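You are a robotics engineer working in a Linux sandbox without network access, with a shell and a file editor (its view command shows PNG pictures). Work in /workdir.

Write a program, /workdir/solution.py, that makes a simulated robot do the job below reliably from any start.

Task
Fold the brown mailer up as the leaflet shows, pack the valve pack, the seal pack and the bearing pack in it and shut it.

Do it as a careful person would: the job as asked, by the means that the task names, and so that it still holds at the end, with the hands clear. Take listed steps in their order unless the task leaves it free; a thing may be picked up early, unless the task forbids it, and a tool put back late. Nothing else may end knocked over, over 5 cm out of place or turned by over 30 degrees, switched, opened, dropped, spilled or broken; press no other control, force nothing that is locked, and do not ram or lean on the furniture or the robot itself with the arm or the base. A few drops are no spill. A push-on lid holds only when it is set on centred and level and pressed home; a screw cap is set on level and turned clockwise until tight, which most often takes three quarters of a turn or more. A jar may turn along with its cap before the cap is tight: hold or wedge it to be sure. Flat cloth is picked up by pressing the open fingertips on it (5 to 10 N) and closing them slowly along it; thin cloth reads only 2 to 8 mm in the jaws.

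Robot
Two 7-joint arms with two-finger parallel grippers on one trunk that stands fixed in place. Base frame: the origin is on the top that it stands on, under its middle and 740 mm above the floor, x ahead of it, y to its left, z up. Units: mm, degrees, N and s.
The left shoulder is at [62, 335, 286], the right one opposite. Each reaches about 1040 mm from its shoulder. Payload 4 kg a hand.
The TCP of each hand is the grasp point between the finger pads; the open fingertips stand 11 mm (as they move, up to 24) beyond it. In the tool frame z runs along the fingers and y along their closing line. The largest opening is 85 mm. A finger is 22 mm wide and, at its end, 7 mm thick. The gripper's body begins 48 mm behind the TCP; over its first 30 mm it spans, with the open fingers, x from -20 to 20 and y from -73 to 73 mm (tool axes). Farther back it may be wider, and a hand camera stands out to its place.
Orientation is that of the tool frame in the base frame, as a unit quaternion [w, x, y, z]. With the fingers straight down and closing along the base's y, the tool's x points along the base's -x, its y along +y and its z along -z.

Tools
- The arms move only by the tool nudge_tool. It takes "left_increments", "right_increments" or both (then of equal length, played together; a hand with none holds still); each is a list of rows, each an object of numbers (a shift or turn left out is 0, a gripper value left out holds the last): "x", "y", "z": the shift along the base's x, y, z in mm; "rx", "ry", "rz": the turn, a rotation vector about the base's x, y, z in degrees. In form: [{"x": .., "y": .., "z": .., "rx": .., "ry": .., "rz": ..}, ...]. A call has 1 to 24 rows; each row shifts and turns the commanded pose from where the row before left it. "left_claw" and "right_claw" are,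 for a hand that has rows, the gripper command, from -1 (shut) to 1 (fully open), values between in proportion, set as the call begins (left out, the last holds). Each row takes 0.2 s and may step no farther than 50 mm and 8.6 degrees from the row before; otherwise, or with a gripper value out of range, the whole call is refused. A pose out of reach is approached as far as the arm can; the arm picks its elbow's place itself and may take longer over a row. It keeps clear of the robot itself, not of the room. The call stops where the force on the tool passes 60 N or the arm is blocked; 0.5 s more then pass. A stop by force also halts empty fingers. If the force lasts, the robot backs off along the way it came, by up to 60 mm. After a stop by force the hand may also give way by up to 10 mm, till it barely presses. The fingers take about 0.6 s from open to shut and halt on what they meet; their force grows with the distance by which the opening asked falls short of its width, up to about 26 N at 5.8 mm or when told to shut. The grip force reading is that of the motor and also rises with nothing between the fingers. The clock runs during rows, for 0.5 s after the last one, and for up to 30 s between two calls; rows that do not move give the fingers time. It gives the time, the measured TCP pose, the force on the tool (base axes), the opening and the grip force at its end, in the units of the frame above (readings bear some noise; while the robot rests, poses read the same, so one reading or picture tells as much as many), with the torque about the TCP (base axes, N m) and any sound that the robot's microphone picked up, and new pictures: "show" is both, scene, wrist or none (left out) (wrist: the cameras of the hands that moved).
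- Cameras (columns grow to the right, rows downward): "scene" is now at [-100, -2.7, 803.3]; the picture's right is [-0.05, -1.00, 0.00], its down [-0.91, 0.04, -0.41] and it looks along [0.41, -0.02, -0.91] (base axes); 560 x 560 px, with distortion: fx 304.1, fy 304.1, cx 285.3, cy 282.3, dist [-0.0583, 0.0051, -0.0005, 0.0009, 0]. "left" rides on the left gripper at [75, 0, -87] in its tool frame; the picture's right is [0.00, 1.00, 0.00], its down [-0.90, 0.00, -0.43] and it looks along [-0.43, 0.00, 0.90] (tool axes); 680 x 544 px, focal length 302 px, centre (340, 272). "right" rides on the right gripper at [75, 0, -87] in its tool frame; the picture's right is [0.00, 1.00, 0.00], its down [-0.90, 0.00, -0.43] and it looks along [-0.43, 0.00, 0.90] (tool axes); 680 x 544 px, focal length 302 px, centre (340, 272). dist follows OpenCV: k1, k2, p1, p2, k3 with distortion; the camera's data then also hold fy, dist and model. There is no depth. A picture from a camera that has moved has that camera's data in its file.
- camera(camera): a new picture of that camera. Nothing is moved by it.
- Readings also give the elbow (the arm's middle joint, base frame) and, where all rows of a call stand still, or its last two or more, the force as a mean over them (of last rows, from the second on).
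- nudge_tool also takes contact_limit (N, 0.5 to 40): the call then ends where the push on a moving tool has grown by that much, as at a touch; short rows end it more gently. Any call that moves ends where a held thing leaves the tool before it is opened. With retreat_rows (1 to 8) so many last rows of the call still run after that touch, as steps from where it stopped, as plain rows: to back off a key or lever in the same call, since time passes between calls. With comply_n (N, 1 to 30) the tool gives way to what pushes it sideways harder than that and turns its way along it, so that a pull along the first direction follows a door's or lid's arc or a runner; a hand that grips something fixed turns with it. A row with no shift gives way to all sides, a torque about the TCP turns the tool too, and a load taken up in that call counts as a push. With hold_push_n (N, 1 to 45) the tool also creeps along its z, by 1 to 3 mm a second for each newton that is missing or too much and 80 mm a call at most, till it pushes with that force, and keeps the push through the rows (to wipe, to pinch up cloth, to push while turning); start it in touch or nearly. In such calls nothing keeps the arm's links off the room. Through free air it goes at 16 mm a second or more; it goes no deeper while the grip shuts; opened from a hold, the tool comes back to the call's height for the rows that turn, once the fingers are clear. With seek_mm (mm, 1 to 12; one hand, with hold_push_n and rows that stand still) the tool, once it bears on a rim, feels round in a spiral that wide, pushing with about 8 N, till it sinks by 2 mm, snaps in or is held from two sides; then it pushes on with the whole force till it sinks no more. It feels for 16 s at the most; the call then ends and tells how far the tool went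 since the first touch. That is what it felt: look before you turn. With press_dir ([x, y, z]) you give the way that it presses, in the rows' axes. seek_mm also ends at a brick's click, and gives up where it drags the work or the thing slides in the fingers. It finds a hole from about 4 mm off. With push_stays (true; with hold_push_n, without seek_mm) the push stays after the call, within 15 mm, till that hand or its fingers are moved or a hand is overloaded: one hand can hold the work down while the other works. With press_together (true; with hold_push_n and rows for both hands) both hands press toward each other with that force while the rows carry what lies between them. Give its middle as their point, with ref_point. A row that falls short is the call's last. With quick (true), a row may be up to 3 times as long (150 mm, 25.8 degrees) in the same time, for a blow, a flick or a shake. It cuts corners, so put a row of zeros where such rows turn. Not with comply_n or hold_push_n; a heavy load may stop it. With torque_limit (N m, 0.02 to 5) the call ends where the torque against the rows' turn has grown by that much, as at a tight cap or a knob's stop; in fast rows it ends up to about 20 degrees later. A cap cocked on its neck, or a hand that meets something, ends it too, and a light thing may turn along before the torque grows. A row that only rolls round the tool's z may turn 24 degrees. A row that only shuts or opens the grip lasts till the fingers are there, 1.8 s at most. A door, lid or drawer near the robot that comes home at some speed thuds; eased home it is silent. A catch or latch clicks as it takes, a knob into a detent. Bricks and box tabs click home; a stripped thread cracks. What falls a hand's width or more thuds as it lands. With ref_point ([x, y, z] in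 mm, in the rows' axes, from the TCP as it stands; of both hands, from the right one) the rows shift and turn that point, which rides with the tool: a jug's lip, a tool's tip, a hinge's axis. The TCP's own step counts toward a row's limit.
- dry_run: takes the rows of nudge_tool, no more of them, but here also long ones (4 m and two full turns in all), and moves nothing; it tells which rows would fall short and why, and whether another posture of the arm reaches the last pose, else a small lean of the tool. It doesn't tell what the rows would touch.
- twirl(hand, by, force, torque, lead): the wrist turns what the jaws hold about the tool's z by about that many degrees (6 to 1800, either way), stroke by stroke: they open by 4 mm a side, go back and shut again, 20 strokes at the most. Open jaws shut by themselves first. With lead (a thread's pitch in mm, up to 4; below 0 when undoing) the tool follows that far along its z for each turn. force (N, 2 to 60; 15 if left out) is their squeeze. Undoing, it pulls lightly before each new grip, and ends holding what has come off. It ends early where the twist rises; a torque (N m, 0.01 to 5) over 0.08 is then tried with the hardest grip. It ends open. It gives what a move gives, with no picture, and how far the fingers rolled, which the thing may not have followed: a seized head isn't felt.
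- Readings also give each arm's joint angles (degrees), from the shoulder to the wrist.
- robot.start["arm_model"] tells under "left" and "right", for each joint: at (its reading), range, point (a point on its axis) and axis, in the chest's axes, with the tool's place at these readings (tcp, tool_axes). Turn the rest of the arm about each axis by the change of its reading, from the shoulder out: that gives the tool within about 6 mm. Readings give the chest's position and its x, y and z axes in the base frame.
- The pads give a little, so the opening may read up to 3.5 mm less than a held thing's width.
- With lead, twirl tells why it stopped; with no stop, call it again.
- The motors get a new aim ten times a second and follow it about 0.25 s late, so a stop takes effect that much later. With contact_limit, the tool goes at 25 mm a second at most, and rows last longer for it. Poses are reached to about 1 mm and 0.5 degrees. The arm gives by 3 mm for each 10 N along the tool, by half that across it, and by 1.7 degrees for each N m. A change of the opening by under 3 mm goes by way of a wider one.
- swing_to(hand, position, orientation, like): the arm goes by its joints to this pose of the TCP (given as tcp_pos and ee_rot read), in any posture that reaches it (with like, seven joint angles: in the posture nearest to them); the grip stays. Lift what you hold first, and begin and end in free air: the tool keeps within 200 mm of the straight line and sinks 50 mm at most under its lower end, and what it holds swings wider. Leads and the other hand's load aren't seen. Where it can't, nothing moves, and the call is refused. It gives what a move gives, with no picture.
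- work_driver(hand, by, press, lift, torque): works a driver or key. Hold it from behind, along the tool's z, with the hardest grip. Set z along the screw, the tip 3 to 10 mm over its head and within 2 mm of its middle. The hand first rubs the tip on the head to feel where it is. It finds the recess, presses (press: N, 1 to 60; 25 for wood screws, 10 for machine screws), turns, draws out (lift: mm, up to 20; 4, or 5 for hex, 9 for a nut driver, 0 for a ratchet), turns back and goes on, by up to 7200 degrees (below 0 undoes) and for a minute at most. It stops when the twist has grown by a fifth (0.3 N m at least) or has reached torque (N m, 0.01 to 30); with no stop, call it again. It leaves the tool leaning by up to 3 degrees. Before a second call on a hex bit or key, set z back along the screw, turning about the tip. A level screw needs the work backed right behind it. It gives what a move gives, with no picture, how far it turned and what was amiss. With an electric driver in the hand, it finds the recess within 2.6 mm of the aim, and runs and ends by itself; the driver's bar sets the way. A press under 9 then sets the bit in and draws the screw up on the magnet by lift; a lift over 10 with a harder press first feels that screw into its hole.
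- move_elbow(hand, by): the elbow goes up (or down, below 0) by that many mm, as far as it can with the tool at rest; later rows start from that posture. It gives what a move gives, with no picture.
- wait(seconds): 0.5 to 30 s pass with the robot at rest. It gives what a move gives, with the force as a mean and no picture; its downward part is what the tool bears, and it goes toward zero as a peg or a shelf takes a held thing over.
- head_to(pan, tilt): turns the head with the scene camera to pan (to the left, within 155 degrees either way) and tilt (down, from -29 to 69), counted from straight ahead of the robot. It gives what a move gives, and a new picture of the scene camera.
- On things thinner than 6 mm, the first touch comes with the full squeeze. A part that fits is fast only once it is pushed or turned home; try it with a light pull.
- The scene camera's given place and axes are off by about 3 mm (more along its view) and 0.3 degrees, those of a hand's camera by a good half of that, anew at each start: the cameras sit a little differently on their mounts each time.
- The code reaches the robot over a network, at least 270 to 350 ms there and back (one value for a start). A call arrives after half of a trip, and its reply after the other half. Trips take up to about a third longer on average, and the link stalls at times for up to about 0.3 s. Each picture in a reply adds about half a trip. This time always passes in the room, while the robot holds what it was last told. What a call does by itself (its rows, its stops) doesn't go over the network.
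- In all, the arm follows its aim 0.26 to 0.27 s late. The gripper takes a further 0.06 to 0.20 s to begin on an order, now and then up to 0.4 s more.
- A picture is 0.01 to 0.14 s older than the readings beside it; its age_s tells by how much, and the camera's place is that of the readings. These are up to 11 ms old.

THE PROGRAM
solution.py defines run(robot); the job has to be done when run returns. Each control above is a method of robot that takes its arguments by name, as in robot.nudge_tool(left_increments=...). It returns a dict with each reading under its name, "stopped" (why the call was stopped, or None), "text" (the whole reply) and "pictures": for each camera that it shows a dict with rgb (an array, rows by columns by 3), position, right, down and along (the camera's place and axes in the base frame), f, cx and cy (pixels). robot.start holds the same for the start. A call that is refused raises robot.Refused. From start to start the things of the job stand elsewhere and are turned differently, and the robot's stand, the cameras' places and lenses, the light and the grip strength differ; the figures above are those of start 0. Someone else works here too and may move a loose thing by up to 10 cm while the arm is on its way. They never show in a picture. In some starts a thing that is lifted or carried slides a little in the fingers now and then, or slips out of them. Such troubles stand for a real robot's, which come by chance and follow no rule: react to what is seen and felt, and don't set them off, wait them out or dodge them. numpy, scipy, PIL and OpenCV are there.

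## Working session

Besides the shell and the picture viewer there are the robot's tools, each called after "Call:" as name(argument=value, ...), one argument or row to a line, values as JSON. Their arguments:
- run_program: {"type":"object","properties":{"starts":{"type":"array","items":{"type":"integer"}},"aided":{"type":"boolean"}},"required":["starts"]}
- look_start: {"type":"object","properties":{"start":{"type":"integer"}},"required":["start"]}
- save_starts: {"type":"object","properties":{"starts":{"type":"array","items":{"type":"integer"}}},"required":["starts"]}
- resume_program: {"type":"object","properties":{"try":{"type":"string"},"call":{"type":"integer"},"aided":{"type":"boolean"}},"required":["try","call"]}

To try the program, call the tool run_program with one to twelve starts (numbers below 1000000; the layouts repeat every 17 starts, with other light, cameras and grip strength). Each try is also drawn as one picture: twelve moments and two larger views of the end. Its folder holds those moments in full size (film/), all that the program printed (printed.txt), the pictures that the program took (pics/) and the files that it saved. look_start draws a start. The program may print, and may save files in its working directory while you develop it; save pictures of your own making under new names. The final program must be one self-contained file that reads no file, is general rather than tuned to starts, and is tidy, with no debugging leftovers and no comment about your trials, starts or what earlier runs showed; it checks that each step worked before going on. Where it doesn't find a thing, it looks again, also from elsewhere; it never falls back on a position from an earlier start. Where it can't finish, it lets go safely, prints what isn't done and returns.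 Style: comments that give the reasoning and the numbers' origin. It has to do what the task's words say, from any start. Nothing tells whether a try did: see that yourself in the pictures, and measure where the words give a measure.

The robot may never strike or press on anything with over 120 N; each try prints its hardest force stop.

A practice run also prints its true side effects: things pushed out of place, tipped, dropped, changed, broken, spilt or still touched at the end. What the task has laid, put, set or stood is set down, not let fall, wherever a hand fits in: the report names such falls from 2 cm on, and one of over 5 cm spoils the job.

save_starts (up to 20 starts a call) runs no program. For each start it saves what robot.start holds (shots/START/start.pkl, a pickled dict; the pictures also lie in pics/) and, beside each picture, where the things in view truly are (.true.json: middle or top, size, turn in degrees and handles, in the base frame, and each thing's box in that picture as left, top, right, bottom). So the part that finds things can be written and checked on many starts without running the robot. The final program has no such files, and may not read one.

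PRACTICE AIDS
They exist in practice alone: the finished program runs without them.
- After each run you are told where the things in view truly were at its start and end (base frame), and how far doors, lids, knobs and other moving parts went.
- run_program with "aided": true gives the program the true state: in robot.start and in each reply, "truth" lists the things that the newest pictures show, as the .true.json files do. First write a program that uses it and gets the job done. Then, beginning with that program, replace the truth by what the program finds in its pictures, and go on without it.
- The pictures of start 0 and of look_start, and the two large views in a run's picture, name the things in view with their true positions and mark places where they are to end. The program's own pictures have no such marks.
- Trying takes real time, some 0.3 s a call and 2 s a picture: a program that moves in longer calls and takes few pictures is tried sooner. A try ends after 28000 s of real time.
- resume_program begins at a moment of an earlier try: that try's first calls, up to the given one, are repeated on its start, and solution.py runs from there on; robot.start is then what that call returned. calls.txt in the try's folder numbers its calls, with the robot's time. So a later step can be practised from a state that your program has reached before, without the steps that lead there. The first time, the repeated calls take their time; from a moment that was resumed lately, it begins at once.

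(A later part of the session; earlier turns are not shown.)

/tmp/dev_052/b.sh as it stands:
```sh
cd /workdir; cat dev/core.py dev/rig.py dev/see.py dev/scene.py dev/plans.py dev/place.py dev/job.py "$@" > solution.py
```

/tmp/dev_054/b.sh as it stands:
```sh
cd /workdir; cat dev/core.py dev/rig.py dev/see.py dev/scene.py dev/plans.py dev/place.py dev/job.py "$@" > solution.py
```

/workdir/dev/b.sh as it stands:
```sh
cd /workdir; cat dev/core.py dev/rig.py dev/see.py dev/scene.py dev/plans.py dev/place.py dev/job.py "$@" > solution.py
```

```bash
cd /workdir; grep '!!' runs/065_*/log.txt | head -30; sh dev/b.sh; python3 -c "import solution; print('ok')"; wc solution.py; ls runs | tail -14
```

```text
runs/065_start172/log.txt:  !! Slip stopped in row 2 (left hand): the force on the tool changed by as much as was asked; the commanded pose now lies on the row's line, as far along as the tool got [476 857s]
runs/065_start174/log.txt:  !! Slip stopped in row 2 (right hand): the force on the tool changed by as much as was asked; the commanded pose now lies on the row's line, as far along as the tool got [480 855s]
runs/065_start175/log.txt:  !! Slip the seal pack is not in the hand [37 99s]
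runs/065_start175/log.txt:  !! Slip the inner wall has caught on something [324 614s]
runs/065_start175/log.txt:  !! Slip the inner wall has caught on something [335 634s]
runs/065_start175/log.txt:  !! Slip the inner wall has caught on something [350 658s]
runs/065_start175/log.txt:  !! Slip the inner wall has caught on something [365 683s]
runs/065_start175/log.txt:  !! Slip the inner wall has caught on something [380 709s]
runs/065_start176/log.txt:  !! swing_to [68 185s] left [-13.8  -2.9 -97.9 102.9  30.2  83.4  83.3] [ 63.5  -0.3 -26.1 103.7  32.   86.3  78.1]
runs/065_start176/log.txt:  !! flipped [283 574s] right [  22.8   37.3  -16.8  139.9   37.   -12.7 -162.1]
runs/065_start176/log.txt:  !! Slip the arms find no way to work together [377 729s]
runs/065_start176/log.txt:  !! easier None cpu 0
runs/065_start176/log.txt:  !! flipped [388 747s] left [  8.   39.1 -32.9 134.4 -58.   -1.7 -63.4]
runs/065_start178/log.txt:  !! flipped [35 88s] left [104.3  42.   40.8 139.4  49.6  -9.5 161. ]
runs/065_start178/log.txt:  !! Slip the arms find no way to work together [320 587s]
runs/065_start178/log.txt:  !! easier None cpu 0
runs/065_start181/log.txt:  !! Slip the box has slipped from under the other hand [319 594s]
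runs/065_start181/log.txt:  !! Slip the box has slipped from under the other hand [353 650s]
runs/065_start181/log.txt:  !! Slip the arms find no way to work together [367 670s]
runs/065_start181/log.txt:  !! easier None cpu 0
runs/065_start181/log.txt:  !! Slip the inner wall has caught on something [418 762s]
runs/065_start183/log.txt:  !! flipped [188 374s] right [  57.7   39.9    9.3  107.8  125.1  -40.5 -122. ]
runs/065_start183/log.txt:  !! swing_to [190 393s] right [  64.7   20.2   17.9   91.3  144.7  -68.4 -151.3] [ 49.   20.2  -3.8  90.6 -27.5  64.8  22.1]
runs/065_start186/log.txt:  !! Slip the arms find no way to work together [354 644s]
runs/065_start186/log.txt:  !! easier None cpu 0
ok
  2921  18993 146795 solution.py
064_start167
064_start169
065_start172
065_start173
065_start174
065_start175
065_start176
065_start178
065_start179
065_start180
065_start181
065_start183
065_start185
065_start186
```

Call:
run_program(
  starts=[187,188,189,190,191,192,193,194,195,196,197,200],
)

```text
start 187: the program ran to its end; ended at 932 s after 493 calls; force stops 0; side effects: none; picture: runs/066_start187/film.png
truly, at the start (base frame, mm): brown mailer middle [254.0, -21.0, 2.0], turned 81.0 degrees; valve pack middle [294.0, -363.0, 10.0], turned 155.0 degrees; brown mailer inside top [250.0, -20.0, 3.0], turned 81.0 degrees; seal pack middle [110.0, -218.0, 9.0], turned 10.0 degrees; bearing pack middle [166.0, 316.0, 9.0], turned 117.0 degrees; brown mailer right front ear middle [370.0, 98.0, 2.0], turned to -0.0 degrees (shut 90.0, open 0.0); brown mailer front wall middle [351.0, -35.0, 2.0], turned to 0.0 degrees (shut 90.0, open 0.0); brown mailer right outer wall middle [275.0, 118.0, 2.0], turned to 0.0 degrees (shut 90.0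, open 0.0); brown mailer right wall top middle [280.0, 152.0, 2.0], turned to 0.0 degrees (shut 90.0, open 0.0); brown mailer right inner wall middle [285.0, 186.0, 2.0], turned to 0.0 degrees (shut 90.0, open 0.0); brown mailer right back ear middle [178.0, 127.0, 2.0], turned to 0.0 degrees (shut 90.0, open 0.0); brown mailer left front ear middle [330.0, -168.0, 2.0], turned to -0.0 degrees (shut 90.0, open 0.0); brown mailer back wall middle [157.0, -6.0, 2.0], turned to -0.0 degrees (shut 90.0, open 0.0); brown mailer left inner wall middle [223.0, -228.0, 2.0], turned to 0.0 degrees (shut 90.0, open 0.0); brown mailer left wall top middle [228.0, -194.0, 2.0], turned to 0.0 degrees (shut 90.0, open 0.0); brown mailer left outer wall middle [233.0, -159.0, 2.0], turned to 0.0 degrees (shut 90.0, open 0.0)
truly, at the end (base frame, mm): brown mailer right wall top middle [337.0, 109.0, 64.0], turned to 91.7 degrees (shut 90.0, open 0.0); brown mailer left wall top middle [342.0, -101.0, 64.0], turned to 91.9 degrees (shut 90.0, open 0.0); brown mailer right front ear middle [373.0, 110.0, 31.0], turned to 89.6 degrees (shut 90.0, open 0.0); brown mailer left front ear middle [378.0, -100.0, 31.0], turned to 89.6 degrees (shut 90.0, open 0.0); brown mailer right outer wall middle [337.0, 113.0, 33.0], turned to 89.6 degrees (shut 90.0, open 0.0); brown mailer left outer wall middle [342.0, -104.0, 33.0], turned to 89.6 degrees (shut 90.0, open 0.0); brown mailer right lid wing middle [335.0, 99.0, 39.0], turned to 95.8 degrees (shut 90.0, open 0.0); brown mailer right inner wall middle [337.0, 105.0, 33.0], turned to 87.6 degrees (shut 90.0, open 0.0); brown mailer left lid wing middle [340.0, -90.0, 39.0], turned to 96.9 degrees (shut 90.0, open 0.0); brown mailer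 left inner wall middle [342.0, -97.0, 33.0], turned to 87.4 degrees (shut 90.0, open 0.0); brown mailer lid middle [337.0, 4.0, 62.0], turned to 93.0 degrees (shut 90.0, open 0.0); brown mailer front wall middle [405.0, 6.0, 33.0], turned to 90.8 degrees (shut 90.0, open 0.0); brown mailer tuck flap middle [402.0, 6.0, 32.0], turned to 86.4 degrees (shut 90.0, open 0.0); brown mailer back wall middle [272.0, 2.0, 33.0], turned to 89.0 degrees (shut 90.0, open 0.0)
truly, parts that move: brown mailer right front ear turns from 90 (shut) to 0 (open) degrees: -0 at the start, -5.9 to 143.7 on the way, 89.6 at the end; brown mailer front wall turns from 90 (shut) to 0 (open) degrees: 0 at the start, -39 to 137.7 on the way, 90.8 at the end; brown mailer right outer wall turns from 90 (shut) to 0 (open) degrees: 0 at the start, -1.8 to 96.1 on the way, 89.6 at the end; brown mailer right wall top turns from 90 (shut) to 0 (open) degrees: 0 at the start, -1.5 to 93.9 on the way, 91.7 at the end; brown mailer right inner wall turns from 90 (shut) to 0 (open) degrees: 0 at the start, 0 to 140.5 on the way, 87.6 at the end; brown mailer right back ear turns from 90 (shut) to 0 (open) degrees: 0 at the start, 0 to 150.3 on the way, 89.6 at the end; brown mailer left front ear turns from 90 (shut) to 0 (open) degrees: -0 at the start, -5.9 to 146.3 on the way, 89.6 at the end; brown mailer back wall turns from 90 (shut) to 0 (open) degrees: -0 at the start, -0.2 to 137.5 on the way, 89 at the end

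start 188: the program ran to its end; ended at 865 s after 455 calls; force stops 0; side effects: none; picture: runs/066_start188/film.png
truly, at the start (base frame, mm): brown mailer middle [286.0, 82.0, 2.0], turned 69.0 degrees; valve pack middle [308.0, -263.0, 10.0], turned 145.0 degrees; brown mailer inside top [282.0, 84.0, 3.0], turned 69.0 degrees; seal pack middle [124.0, -247.0, 9.0], turned -170.0 degrees; bearing pack middle [226.0, 462.0, 9.0], turned -44.0 degrees; brown mailer left front ear middle [327.0, -79.0, 2.0], turned to -0.0 degrees (shut 90.0, open 0.0); brown mailer front wall middle [377.0, 46.0, 2.0], turned to 0.0 degrees (shut 90.0, open 0.0); brown mailer right inner wall middle [363.0, 277.0, 2.0], turned to 0.0 degrees (shut 90.0, open 0.0); brown mailer left outer wall middle [235.0, -48.0, 2.0], turned to 0.0 degrees (shut 90.0, open 0.0); brown mailer right wall top middle [350.0, 245.0, 2.0], turned to 0.0 degrees (shut 90.0, open 0.0); brown mailer left wall top middle [222.0, -80.0, 2.0], turned to 0.0 degrees (shut 90.0, open 0.0); brown mailer right front ear middle [426.0, 172.0, 2.0], turned to -0.0 degrees (shut 90.0, open 0.0); brown mailer left inner wall middle [210.0, -112.0, 2.0], turned to 0.0 degrees (shut 90.0, open 0.0); brown mailer right outer wall middle [337.0, 213.0, 2.0], turned to 0.0 degrees (shut 90.0, open 0.0); brown mailer right back ear middle [246.0, 243.0, 2.0], turned to 0.0 degrees (shut 90.0, open 0.0); brown mailer left back ear middle [147.0, -8.0, 2.0], turned to 0.0 degrees (shut 90.0, open 0.0)
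truly, at the end (base frame, mm): brown mailer right wall top middle [339.0, 108.0, 64.0], turned to 92.1 degrees (shut 90.0, open 0.0); brown mailer left wall top middle [335.0, -102.0, 64.0], turned to 92.8 degrees (shut 90.0, open 0.0); brown mailer left front ear middle [371.0, -103.0, 31.0], turned to 89.6 degrees (shut 90.0, open 0.0); brown mailer right outer wall middle [339.0, 112.0, 33.0], turned to 89.6 degrees (shut 90.0, open 0.0); brown mailer right lid wing middle [335.0, 99.0, 39.0], turned to 93.7 degrees (shut 90.0, open 0.0); brown mailer left outer wall middle [335.0, -105.0, 33.0], turned to 89.6 degrees (shut 90.0, open 0.0); brown mailer right inner wall middle [338.0, 104.0, 33.0], turned to 87.3 degrees (shut 90.0, open 0.0); brown mailer left lid wing middle [332.0, -91.0, 39.0], turned to 95.9 degrees (shut 90.0, open 0.0); brown mailer left inner wall middle [335.0, -98.0, 33.0], turned to 86.6 degrees (shut 90.0, open 0.0); brown mailer lid middle [333.0, 3.0, 62.0], turned to 94.0 degrees (shut 90.0, open 0.0); brown mailer front wall middle [403.0, 2.0, 33.0], turned to 90.8 degrees (shut 90.0, open 0.0); brown mailer tuck flap middle [399.0, 2.0, 32.0], turned to 85.3 degrees (shut 90.0, open 0.0); brown mailer back wall middle [269.0, 4.0, 33.0], turned to 88.0 degrees (shut 90.0, open 0.0)
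truly, parts that move: brown mailer left front ear turns from 90 (shut) to 0 (open) degrees: -0 at the start, -3.4 to 143.1 on the way, 89.6 at the end; brown mailer front wall turns from 90 (shut) to 0 (open) degrees: 0 at the start, -39.5 to 136.3 on the way, 90.8 at the end; brown mailer right inner wall turns from 90 (shut) to 0 (open) degrees: 0 at the start, 0 to 139.4 on the way, 87.3 at the end; brown mailer left outer wall turns from 90 (shut) to 0 (open) degrees: 0 at the start, -1.7 to 95 on the way, 89.6 at the end; brown mailer right wall top turns from 90 (shut) to 0 (open) degrees: 0 at the start, -1.4 to 94 on the way, 92.1 at the end; brown mailer left wall top turns from 90 (shut) to 0 (open) degrees: 0 at the start, -1.5 to 94.4 on the way, 92.8 at the end; brown mailer right front ear turns from 90 (shut) to 0 (open) degrees: -0 at the start, -3.4 to 141.6 on the way, 89.6 at the end; brown mailer left inner wall turns from 90 (shut) to 0 (open) degrees: 0 at the start, 0 to 139.2 on the way, 86.6 at the end

start 189: the program ran to its end; ended at 804 s after 421 calls; force stops 0; side effects: none; picture: runs/066_start189/film.png
truly, at the start (base frame, mm): brown mailer middle [258.0, -68.0, 2.0], turned 55.0 degrees; valve pack middle [274.0, -342.0, 10.0], turned -24.0 degrees; brown mailer inside top [255.0, -65.0, 3.0], turned 55.0 degrees; seal pack middle [16.0, -231.0, 9.0], turned -80.0 degrees; bearing pack middle [165.0, 264.0, 9.0], turned 178.0 degrees; brown mailer right front ear middle [415.0, -12.0, 2.0], turned to -0.0 degrees (shut 90.0, open 0.0); brown mailer right inner wall middle [378.0, 104.0, 2.0], turned to 0.0 degrees (shut 90.0, open 0.0); brown mailer right wall top middle [358.0, 76.0, 2.0],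 turned to 0.0 degrees (shut 90.0, open 0.0); brown mailer right outer wall middle [338.0, 47.0, 2.0], turned to 0.0 degrees (shut 90.0, open 0.0); brown mailer left front ear middle [261.0, -233.0, 2.0], turned to -0.0 degrees (shut 90.0, open 0.0); brown mailer front wall middle [339.0, -123.0, 2.0], turned to 0.0 degrees (shut 90.0, open 0.0); brown mailer right back ear middle [256.0, 98.0, 2.0], turned to 0.0 degrees (shut 90.0, open 0.0); brown mailer left wall top middle [159.0, -211.0, 2.0], turned to 0.0 degrees (shut 90.0, open 0.0); brown mailer left inner wall middle [139.0, -239.0, 2.0], turned to 0.0 degrees (shut 90.0, open 0.0); brown mailer left outer wall middle [179.0, -183.0, 2.0], turned to 0.0 degrees (shut 90.0, open 0.0)
truly, at the end (base frame, mm): brown mailer middle [341.0, 0.0, 2.0], turned 89.0 degrees; brown mailer right wall top middle [343.0, 105.0, 64.0], turned to 91.4 degrees (shut 90.0, open 0.0); brown mailer left wall top middle [339.0, -106.0, 64.0], turned to 92.2 degrees (shut 90.0, open 0.0); brown mailer left front ear middle [375.0, -106.0, 31.0], turned to 89.6 degrees (shut 90.0, open 0.0); brown mailer right front ear middle [379.0, 104.0, 31.0], turned to 89.6 degrees (shut 90.0, open 0.0); brown mailer right outer wall middle [343.0, 108.0, 33.0], turned to 89.6 degrees (shut 90.0, open 0.0); brown mailer left outer wall middle [339.0, -109.0, 33.0], turned to 89.6 degrees (shut 90.0, open 0.0); brown mailer right inner wall middle [343.0, 101.0, 33.0], turned to 88.0 degrees (shut 90.0, open 0.0); brown mailer left inner wall middle [339.0, -102.0, 33.0], turned to 87.1 degrees (shut 90.0, open 0.0); brown mailer left lid wing middle [334.0, -94.0, 39.0], turned to 97.5 degrees (shut 90.0, open 0.0); brown mailer right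 back ear middle [304.0, 105.0, 34.0], turned to 89.6 degrees (shut 90.0, open 0.0); brown mailer lid middle [335.0, 0.0, 62.0], turned to 95.9 degrees (shut 90.0, open 0.0); brown mailer front wall middle [407.0, -2.0, 33.0], turned to 90.9 degrees (shut 90.0, open 0.0); brown mailer tuck flap middle [402.0, -2.0, 32.0], turned to 83.2 degrees (shut 90.0, open 0.0); brown mailer back wall middle [272.0, 1.0, 33.0], turned to 86.1 degrees (shut 90.0, open 0.0)
truly, parts that move: brown mailer right front ear turns from 90 (shut) to 0 (open) degrees: -0 at the start, -3.9 to 142.2 on the way, 89.6 at the end; brown mailer right inner wall turns from 90 (shut) to 0 (open) degrees: 0 at the start, 0 to 140.1 on the way, 88 at the end; brown mailer right wall top turns from 90 (shut) to 0 (open) degrees: 0 at the start, -1.3 to 93.3 on the way, 91.4 at the end; brown mailer right outer wall turns from 90 (shut) to 0 (open) degrees: 0 at the start, -1.6 to 93.1 on the way, 89.6 at the end; brown mailer left front ear turns from 90 (shut) to 0 (open) degrees: -0 at the start, -3.9 to 144.2 on the way, 89.6 at the end; brown mailer front wall turns from 90 (shut) to 0 (open) degrees: 0 at the start, -39.2 to 136.5 on the way, 90.9 at the end; brown mailer right back ear turns from 90 (shut) to 0 (open) degrees: 0 at the start, -0.8 to 150.2 on the way, 89.6 at the end; brown mailer left wall top turns from 90 (shut) to 0 (open) degrees: 0 at the start, -1.5 to 94.1 on the way, 92.2 at the end

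start 190: the program ran to its end; ended at 906 s after 494 calls; force stops 0; side effects: none; picture: runs/066_start190/film.png
truly, at the start (base frame, mm): brown mailer middle [221.0, 333.0, 2.0], turned 111.0 degrees; valve pack middle [210.0, -64.0, 10.0], turned 154.0 degrees; brown mailer inside top [218.0, 331.0, 3.0], turned 111.0 degrees; seal pack middle [130.0, 55.0, 9.0], turned 161.0 degrees; bearing pack middle [66.0, 654.0, 9.0], turned 27.0 degrees; brown mailer left inner wall middle [297.0, 138.0, 2.0], turned to 0.0 degrees (shut 90.0, open 0.0); brown mailer left wall top middle [285.0, 170.0, 2.0], turned to 0.0 degrees (shut 90.0, open 0.0); brown mailer right front ear middle [262.0, 493.0, 2.0], turned to -0.0 degrees (shut 90.0, open 0.0); brown mailer left outer wall middle [272.0, 202.0, 2.0], turned to 0.0 degrees (shut 90.0, open 0.0); brown mailer left front ear middle [360.0, 242.0, 2.0], turned to -0.0 degrees (shut 90.0, open 0.0); brown mailer left back ear middle [180.0, 172.0, 2.0], turned to 0.0 degrees (shut 90.0, open 0.0); brown mailer front wall middle [312.0, 368.0, 2.0], turned to 0.0 degrees (shut 90.0, open 0.0); brown mailer right inner wall middle [145.0, 527.0, 2.0], turned to 0.0 degrees (shut 90.0, open 0.0); brown mailer right wall top middle [158.0, 495.0, 2.0], turned to 0.0 degrees (shut 90.0, open 0.0); brown mailer right outer wall middle [170.0, 463.0, 2.0], turned to 0.0 degrees (shut 90.0, open 0.0)
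truly, at the end (base frame, mm): brown mailer middle [341.0, -2.0, 2.0], turned 90.0 degrees; brown mailer inside top [337.0, -2.0, 3.0], turned 90.0 degrees; brown mailer left wall top middle [341.0, -107.0, 64.0], turned to 92.2 degrees (shut 90.0, open 0.0); brown mailer right wall top middle [342.0, 103.0, 64.0], turned to 92.0 degrees (shut 90.0, open 0.0); brown mailer left outer wall middle [341.0, -110.0, 33.0], turned to 89.6 degrees (shut 90.0, open 0.0); brown mailer left inner wall middle [341.0, -103.0, 33.0], turned to 87.1 degrees (shut 90.0, open 0.0); brown mailer right outer wall middle [342.0, 107.0, 33.0], turned to 89.6 degrees (shut 90.0, open 0.0); brown mailer left lid wing middle [337.0, -96.0, 39.0], turned to 97.2 degrees (shut 90.0, open 0.0); brown mailer right inner wall middle [342.0, 99.0, 33.0], turned to 87.4 degrees (shut 90.0, open 0.0); brown mailer right lid wing middle [337.0, 92.0, 39.0], turned to 97.0 degrees (shut 90.0, open 0.0); brown mailer lid middle [336.0, -2.0, 62.0], turned to 95.1 degrees (shut 90.0, open 0.0); brown mailer front wall middle [407.0, -2.0, 33.0], turned to 90.9 degrees (shut 90.0, open 0.0); brown mailer tuck flap middle [403.0, -2.0, 32.0], turned to 84.1 degrees (shut 90.0, open 0.0); brown mailer back wall middle [273.0, -2.0, 33.0], turned to 86.9 degrees (shut 90.0, open 0.0)
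truly, parts that move: brown mailer left inner wall turns from 90 (shut) to 0 (open) degrees: 0 at the start, 0 to 140.4 on the way, 87.1 at the end; brown mailer left wall top turns from 90 (shut) to 0 (open) degrees: 0 at the start, -1.3 to 94.4 on the way, 92.2 at the end; brown mailer right front ear turns from 90 (shut) to 0 (open) degrees: -0 at the start, -3.8 to 142.9 on the way, 89.6 at the end; brown mailer left outer wall turns from 90 (shut) to 0 (open) degrees: 0 at the start, -1.7 to 95.3 on the way, 89.6 at the end; brown mailer left front ear turns from 90 (shut) to 0 (open) degrees: -0 at the start, -3.8 to 149.4 on the way, 89.6 at the end; brown mailer left back ear turns from 90 (shut) to 0 (open) degrees: 0 at the start, 0 to 151.5 on the way, 89.6 at the end; brown mailer front wall turns from 90 (shut) to 0 (open) degrees: 0 at the start, -39 to 136.5 on the way, 90.9 at the end; brown mailer right inner wall turns from 90 (shut) to 0 (open) degrees: 0 at the start, 0 to 140 on the way, 87.4 at the end

start 191: the program ran to its end; ended at 742 s after 436 calls; force stops 0; side effects: none; picture: runs/066_start191/film.png
truly, at the start (base frame, mm): brown mailer middle [187.0, 92.0, 2.0], turned 100.0 degrees; valve pack middle [141.0, -209.0, 10.0], turned -161.0 degrees; brown mailer inside top [183.0, 92.0, 3.0], turned 100.0 degrees; seal pack middle [201.0, -358.0, 9.0], turned -116.0 degrees; bearing pack middle [213.0, 423.0, 9.0], turned -112.0 degrees; brown mailer left front ear middle [305.0, -24.0, 2.0], turned to -0.0 degrees (shut 90.0, open 0.0); brown mailer left inner wall middle [222.0, -114.0, 2.0], turned to 0.0 degrees (shut 90.0, open 0.0); brown mailer front wall middle [283.0, 109.0, 2.0], turned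 to 0.0 degrees (shut 90.0, open 0.0); brown mailer right front ear middle [260.0, 241.0, 2.0], turned to -0.0 degrees (shut 90.0, open 0.0); brown mailer left wall top middle [216.0, -80.0, 2.0], turned to 0.0 degrees (shut 90.0, open 0.0); brown mailer left outer wall middle [211.0, -46.0, 2.0], turned to 0.0 degrees (shut 90.0, open 0.0); brown mailer right outer wall middle [163.0, 230.0, 2.0], turned to 0.0 degrees (shut 90.0, open 0.0); brown mailer right wall top middle [158.0, 265.0, 2.0], turned to 0.0 degrees (shut 90.0, open 0.0); brown mailer right inner wall middle [152.0, 298.0, 2.0], turned to 0.0 degrees (shut 90.0, open 0.0); brown mailer left back ear middle [114.0, -57.0, 2.0], turned to 0.0 degrees (shut 90.0, open 0.0)
truly, at the end (base frame, mm): brown mailer middle [339.0, -5.0, 2.0], turned 90.0 degrees; valve pack middle [136.0, -208.0, 10.0], turned -162.0 degrees; brown mailer inside top [335.0, -5.0, 3.0], turned 90.0 degrees; seal pack middle [201.0, -358.0, 9.0], turned -116.0 degrees; bearing pack middle [213.0, 423.0, 9.0], turned -112.0 degrees; brown mailer left lid wing middle [271.0, -125.0, 131.0], turned to -0.6 degrees (shut 90.0, open 0.0); brown mailer right lid wing middle [272.0, 116.0, 131.0], turned to -1.3 degrees (shut 90.0, open 0.0); brown mailer left wall top middle [338.0, -110.0, 64.0], turned to 92.5 degrees (shut 90.0, open 0.0); brown mailer right wall top middle [339.0, 100.0, 64.0], turned to 91.3 degrees (shut 90.0, open 0.0); brown mailer tuck flap middle [274.0, -5.0, 222.0], turned to 0.0 degrees (shut 90.0, open 0.0); brown mailer left outer wall middle [338.0, -114.0, 33.0], turned to 89.6 degrees (shut 90.0, open 0.0); brown mailer right outer wall middle [339.0, 104.0, 33.0], turned to 89.6 degrees (shut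 90.0, open 0.0); brown mailer right inner wall middle [339.0, 96.0, 33.0], turned to 88.0 degrees (shut 90.0, open 0.0); brown mailer lid middle [271.0, -5.0, 129.0], turned to 3.3 degrees (shut 90.0, open 0.0); brown mailer front wall middle [406.0, -5.0, 33.0], turned to 89.1 degrees (shut 90.0, open 0.0); brown mailer back wall middle [271.0, -5.0, 33.0], turned to 88.0 degrees (shut 90.0, open 0.0)
truly, parts that move: brown mailer left front ear turns from 90 (shut) to 0 (open) degrees: -0 at the start, -2.4 to 146.5 on the way, 89.6 at the end; brown mailer left inner wall turns from 90 (shut) to 0 (open) degrees: 0 at the start, 0 to 139.8 on the way, 86.8 at the end; brown mailer front wall turns from 90 (shut) to 0 (open) degrees: 0 at the start, -38.5 to 135.6 on the way, 89.1 at the end; brown mailer right front ear turns from 90 (shut) to 0 (open) degrees: -0 at the start, -2.4 to 143.6 on the way, 89.6 at the end; brown mailer left wall top turns from 90 (shut) to 0 (open) degrees: 0 at the start, -1.3 to 93.9 on the way, 92.5 at the end; brown mailer left outer wall turns from 90 (shut) to 0 (open) degrees: 0 at the start, -1.5 to 96.4 on the way, 89.6 at the end; brown mailer right outer wall turns from 90 (shut) to 0 (open) degrees: 0 at the start, -1.4 to 94.1 on the way, 89.6 at the end; brown mailer right wall top turns from 90 (shut) to 0 (open) degrees: 0 at the start, -1.6 to 92.8 on the way, 91.3 at the end
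Stopped: the valve pack could not be brought into the box. Not done: pack the three packs; fold the lid's wings and tuck flap; shut the lid.

start 192: the program ran to its end; ended at 921 s after 475 calls; force stops 0; side effects: none; picture: runs/066_start192/film.png
truly, at the start (base frame, mm): brown mailer middle [253.0, 398.0, 2.0], turned -160.0 degrees; valve pack middle [508.0, 626.0, 10.0], turned -87.0 degrees; brown mailer inside top [254.0, 394.0, 3.0], turned -160.0 degrees; seal pack middle [574.0, 382.0, 9.0], turned -91.0 degrees; bearing pack middle [90.0, 158.0, 9.0], turned 1.0 degrees; leaflet middle [526.0, 15.0, 133.0], turned -129.0 degrees; brown mailer tuck flap middle [351.0, 128.0, 2.0], turned to -0.0 degrees (shut 90.0, open 0.0); brown mailer left inner wall middle [450.0, 469.0, 2.0], turned to 0.0 degrees (shut 90.0, open 0.0); brown mailer left front ear middle [347.0, 535.0, 2.0], turned to -0.0 degrees (shut 90.0, open 0.0); brown mailer left wall top middle [417.0, 457.0, 2.0], turned to 0.0 degrees (shut 90.0, open 0.0); brown mailer left outer wall middle [385.0, 445.0, 2.0], turned to 0.0 degrees (shut 90.0, open 0.0); brown mailer lid middle [319.0, 215.0, 2.0], turned to -0.0 degrees (shut 90.0, open 0.0); brown mailer right lid wing middle [206.0, 173.0, 2.0], turned to 0.0 degrees (shut 90.0, open 0.0); brown mailer left back ear middle [413.0, 353.0, 2.0], turned to 0.0 degrees (shut 90.0, open 0.0); brown mailer left lid wing middle [433.0, 254.0, 2.0], turned to 0.0 degrees (shut 90.0, open 0.0); brown mailer front wall middle [220.0, 490.0, 2.0], turned to 0.0 degrees (shut 90.0, open 0.0)
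truly, at the end (base frame, mm): brown mailer middle [302.0, 237.0, 2.0], turned 66.0 degrees; brown mailer inside top [298.0, 239.0, 3.0], turned 66.0 degrees; brown mailer right wall top middle [345.0, 333.0, 64.0], turned to 92.7 degrees (shut 90.0, open 0.0); brown mailer front wall middle [362.0, 210.0, 33.0], turned to 90.7 degrees (shut 90.0, open 0.0); brown mailer lid middle [296.0, 240.0, 62.0], turned to 96.0 degrees (shut 90.0, open 0.0); brown mailer tuck flap middle [358.0, 212.0, 32.0], turned to 83.1 degrees (shut 90.0, open 0.0); leaflet middle [526.0, 15.0, 133.0], turned -129.0 degrees; brown mailer right lid wing middle [336.0, 326.0, 39.0], turned to 96.1 degrees (shut 90.0, open 0.0); brown mailer right inner wall middle [343.0, 330.0, 33.0], turned to 86.6 degrees (shut 90.0, open 0.0); brown mailer right outer wall middle [346.0, 336.0, 33.0], turned to 89.6 degrees (shut 90.0, open 0.0); brown mailer left wall top middle [259.0, 141.0, 64.0], turned to 92.1 degrees (shut 90.0, open 0.0); brown mailer right back ear middle [309.0, 349.0, 34.0], turned to 89.6 degrees (shut 90.0, open 0.0); brown mailer left lid wing middle [258.0, 153.0, 39.0], turned to 95.6 degrees (shut 90.0, open 0.0); brown mailer left inner wall middle [260.0, 145.0, 33.0], turned to 87.2 degrees (shut 90.0, open 0.0); brown mailer back wall middle [239.0, 265.0, 33.0], turned to 86.0 degrees (shut 90.0, open 0.0); brown mailer left outer wall middle [258.0, 138.0, 33.0], turned to 89.6 degrees (shut 90.0, open 0.0)
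truly, parts that move: brown mailer tuck flap turns from 90 (shut) to 0 (open) degrees: -0 at the start, -1.5 to 106.3 on the way, 83.1 at the end; brown mailer left inner wall turns from 90 (shut) to 0 (open) degrees: 0 at the start, 0 to 139.5 on the way, 87.2 at the end; brown mailer left front ear turns from 90 (shut) to 0 (open) degrees: -0 at the start, -3.7 to 147.2 on the way, 89.6 at the end; brown mailer left wall top turns from 90 (shut) to 0 (open) degrees: 0 at the start, -1.4 to 94.1 on the way, 92.1 at the end; brown mailer left outer wall turns from 90 (shut) to 0 (open) degrees: 0 at the start, -0.2 to 96.3 on the way, 89.6 at the end; brown mailer lid turns from 90 (shut) to 0 (open) degrees: -0 at the start, -11.4 to 96 on the way, 96 at the end; brown mailer right lid wing turns from 90 (shut) to 0 (open) degrees: 0 at the start, -2.2 to 160.8 on the way, 96.1 at the end; brown mailer left back ear turns from 90 (shut) to 0 (open) degrees: 0 at the start, 0 to 148.5 on the way, 89.6 at the end

start 193: the program ran to its end; ended at 1086 s after 540 calls; force stops 1, the hardest at 60 N; side effects: none; picture: runs/066_start193/film.png
truly, at the start (base frame, mm): brown mailer middle [128.0, -138.0, 2.0], turned -92.0 degrees; valve pack middle [91.0, 211.0, 10.0], turned 97.0 degrees; brown mailer inside top [132.0, -139.0, 3.0], turned -92.0 degrees; seal pack middle [377.0, 52.0, 9.0], turned 171.0 degrees; bearing pack middle [250.0, -430.0, 9.0], turned 32.0 degrees; leaflet middle [572.0, -74.0, 133.0], turned -90.0 degrees; brown mailer tuck flap middle [415.0, -148.0, 2.0], turned to -0.0 degrees (shut 90.0, open 0.0); brown mailer left lid wing middle [328.0, -24.0, 2.0], turned to 0.0 degrees (shut 90.0, open 0.0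); brown mailer lid middle [322.0, -145.0, 2.0], turned to -0.0 degrees (shut 90.0, open 0.0); brown mailer right lid wing middle [320.0, -265.0, 2.0], turned to 0.0 degrees (shut 90.0, open 0.0); brown mailer right back ear middle [220.0, -276.0, 2.0], turned to 0.0 degrees (shut 90.0, open 0.0); brown mailer left back ear middle [229.0, -7.0, 2.0], turned to 0.0 degrees (shut 90.0, open 0.0); brown mailer back wall middle [226.0, -142.0, 2.0], turned to -0.0 degrees (shut 90.0, open 0.0); brown mailer right inner wall middle [121.0, -347.0, 2.0], turned to 0.0 degrees (shut 90.0, open 0.0)
truly, at the end (base frame, mm): brown mailer middle [303.0, 4.0, 2.0], turned 91.0 degrees; leaflet middle [572.0, -74.0, 133.0], turned -90.0 degrees; brown mailer right wall top middle [301.0, 110.0, 64.0], turned to 91.8 degrees (shut 90.0, open 0.0); brown mailer left wall top middle [305.0, -101.0, 64.0], turned to 91.8 degrees (shut 90.0, open 0.0); brown mailer left front ear middle [341.0, -100.0, 31.0], turned to 89.6 degrees (shut 90.0, open 0.0); brown mailer left outer wall middle [305.0, -104.0, 33.0], turned to 89.6 degrees (shut 90.0, open 0.0); brown mailer right outer wall middle [301.0, 113.0, 33.0], turned to 89.6 degrees (shut 90.0, open 0.0); brown mailer left inner wall middle [305.0, -97.0, 33.0], turned to 87.5 degrees (shut 90.0, open 0.0); brown mailer right inner wall middle [301.0, 106.0, 33.0], turned to 87.5 degrees (shut 90.0, open 0.0); brown mailer right lid wing middle [296.0, 98.0, 39.0], turned to 97.7 degrees (shut 90.0, open 0.0); brown mailer left lid wing middle [300.0, -90.0, 39.0], turned to 97.2 degrees (shut 90.0, open 0.0); brown mailer right back ear middle [262.0, 109.0, 34.0], turned to 89.6 degrees (shut 90.0, open 0.0); brown mailer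 front wall middle [369.0, 6.0, 33.0], turned to 90.7 degrees (shut 90.0, open 0.0); brown mailer tuck flap middle [364.0, 6.0, 32.0], turned to 83.2 degrees (shut 90.0, open 0.0); brown mailer lid middle [297.0, 4.0, 62.0], turned to 95.9 degrees (shut 90.0, open 0.0); brown mailer back wall middle [234.0, 3.0, 33.0], turned to 86.1 degrees (shut 90.0, open 0.0)
truly, parts that move: brown mailer tuck flap turns from 90 (shut) to 0 (open) degrees: -0 at the start, -0.6 to 107.3 on the way, 83.2 at the end; brown mailer left lid wing turns from 90 (shut) to 0 (open) degrees: 0 at the start, -1.5 to 163 on the way, 97.2 at the end; brown mailer lid turns from 90 (shut) to 0 (open) degrees: -0 at the start, -13.5 to 95.9 on the way, 95.9 at the end; brown mailer right lid wing turns from 90 (shut) to 0 (open) degrees: 0 at the start, -3.2 to 163.4 on the way, 97.7 at the end; brown mailer right back ear turns from 90 (shut) to 0 (open) degrees: 0 at the start, -0.8 to 154.1 on the way, 89.6 at the end; brown mailer left back ear turns from 90 (shut) to 0 (open) degrees: 0 at the start, 0 to 149.3 on the way, 90 at the end; brown mailer back wall turns from 90 (shut) to 0 (open) degrees: -0 at the start, -0.1 to 138 on the way, 86.1 at the end; brown mailer right inner wall turns from 90 (shut) to 0 (open) degrees: 0 at the start, 0 to 139.7 on the way, 87.5 at the end

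start 194: the program ran to its end; ended at 947 s after 523 calls; force stops 0; side effects: none; picture: runs/066_start194/film.png
truly, at the start (base frame, mm): brown mailer middle [198.0, 139.0, 2.0], turned 110.0 degrees; valve pack middle [143.0, -157.0, 10.0], turned 176.0 degrees; brown mailer inside top [194.0, 137.0, 3.0], turned 110.0 degrees; seal pack middle [272.0, -175.0, 9.0], turned 134.0 degrees; bearing pack middle [249.0, 392.0, 9.0], turned -139.0 degrees; brown mailer left front ear middle [335.0, 46.0, 2.0], turned to -0.0 degrees (shut 90.0, open 0.0); brown mailer left wall top middle [259.0, -25.0, 2.0], turned to 0.0 degrees (shut 90.0, open 0.0); brown mailer left inner wall middle [271.0, -57.0, 2.0], turned to 0.0 degrees (shut 90.0, open 0.0); brown mailer left outer wall middle [247.0, 8.0, 2.0], turned to 0.0 degrees (shut 90.0, open 0.0); brown mailer right front ear middle [241.0, 299.0, 2.0], turned to -0.0 degrees (shut 90.0, open 0.0); brown mailer front wall middle [289.0, 173.0, 2.0], turned to 0.0 degrees (shut 90.0, open 0.0); brown mailer left back ear middle [154.0, -21.0, 2.0], turned to 0.0 degrees (shut 90.0, open 0.0); brown mailer right wall top middle [137.0, 303.0, 2.0], turned to 0.0 degrees (shut 90.0, open 0.0); brown mailer right inner wall middle [125.0, 335.0, 2.0], turned to 0.0 degrees (shut 90.0, open 0.0); brown mailer right outer wall middle [149.0, 270.0, 2.0], turned to 0.0 degrees (shut 90.0, open 0.0); brown mailer back wall middle [106.0, 105.0, 2.0], turned to 0.0 degrees (shut 90.0, open 0.0)
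truly, at the end (base frame, mm): brown mailer middle [337.0, 0.0, 2.0], turned 90.0 degrees; brown mailer right wall top middle [336.0, 106.0, 64.0], turned to 91.7 degrees (shut 90.0, open 0.0); brown mailer left wall top middle [337.0, -105.0, 64.0], turned to 92.2 degrees (shut 90.0, open 0.0); brown mailer left front ear middle [373.0, -104.0, 31.0], turned to 89.6 degrees (shut 90.0, open 0.0); brown mailer right outer wall middle [336.0, 109.0, 33.0], turned to 89.6 degrees (shut 90.0, open 0.0); brown mailer left outer wall middle [337.0, -108.0, 33.0], turned to 89.6 degrees (shut 90.0, open 0.0); brown mailer right inner wall middle [336.0, 102.0, 33.0], turned to 87.7 degrees (shut 90.0, open 0.0); brown mailer right lid wing middle [331.0, 95.0, 39.0], turned to 96.0 degrees (shut 90.0, open 0.0); brown mailer left inner wall middle [337.0, -101.0, 33.0], turned to 87.2 degrees (shut 90.0, open 0.0); brown mailer left lid wing middle [332.0, -94.0, 39.0], turned to 97.2 degrees (shut 90.0, open 0.0); brown mailer right back ear middle [297.0, 105.0, 34.0], turned to 89.6 degrees (shut 90.0, open 0.0); brown mailer lid middle [331.0, 0.0, 62.0], turned to 96.0 degrees (shut 90.0, open 0.0); brown mailer front wall middle [403.0, 1.0, 33.0], turned to 90.9 degrees (shut 90.0, open 0.0); brown mailer tuck flap middle [398.0, 1.0, 32.0], turned to 83.1 degrees (shut 90.0, open 0.0); brown mailer back wall middle [268.0, 0.0, 33.0], turned to 86.1 degrees (shut 90.0, open 0.0)
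truly, parts that move: brown mailer left front ear turns from 90 (shut) to 0 (open) degrees: -0 at the start, -3.7 to 144.7 on the way, 89.6 at the end; brown mailer left wall top turns from 90 (shut) to 0 (open) degrees: 0 at the start, -1.6 to 94.2 on the way, 92.2 at the end; brown mailer left inner wall turns from 90 (shut) to 0 (open) degrees: 0 at the start, 0 to 139.7 on the way, 87.2 at the end; brown mailer left outer wall turns from 90 (shut) to 0 (open) degrees: 0 at the start, -2 to 94.2 on the way, 89.6 at the end; brown mailer right front ear turns from 90 (shut) to 0 (open) degrees: -0 at the start, -3.7 to 139.4 on the way, 89.6 at the end; brown mailer front wall turns from 90 (shut) to 0 (open) degrees: 0 at the start, -38.7 to 136.4 on the way, 90.9 at the end; brown mailer left back ear turns from 90 (shut) to 0 (open) degrees: 0 at the start, -0.7 to 151.7 on the way, 89.6 at the end; brown mailer right wall top turns from 90 (shut) to 0 (open) degrees: 0 at the start, -1.5 to 94 on the way, 91.7 at the end

start 195: the program ran to its end; ended at 836 s after 459 calls; force stops 0; side effects: none; picture: runs/066_start195/film.png
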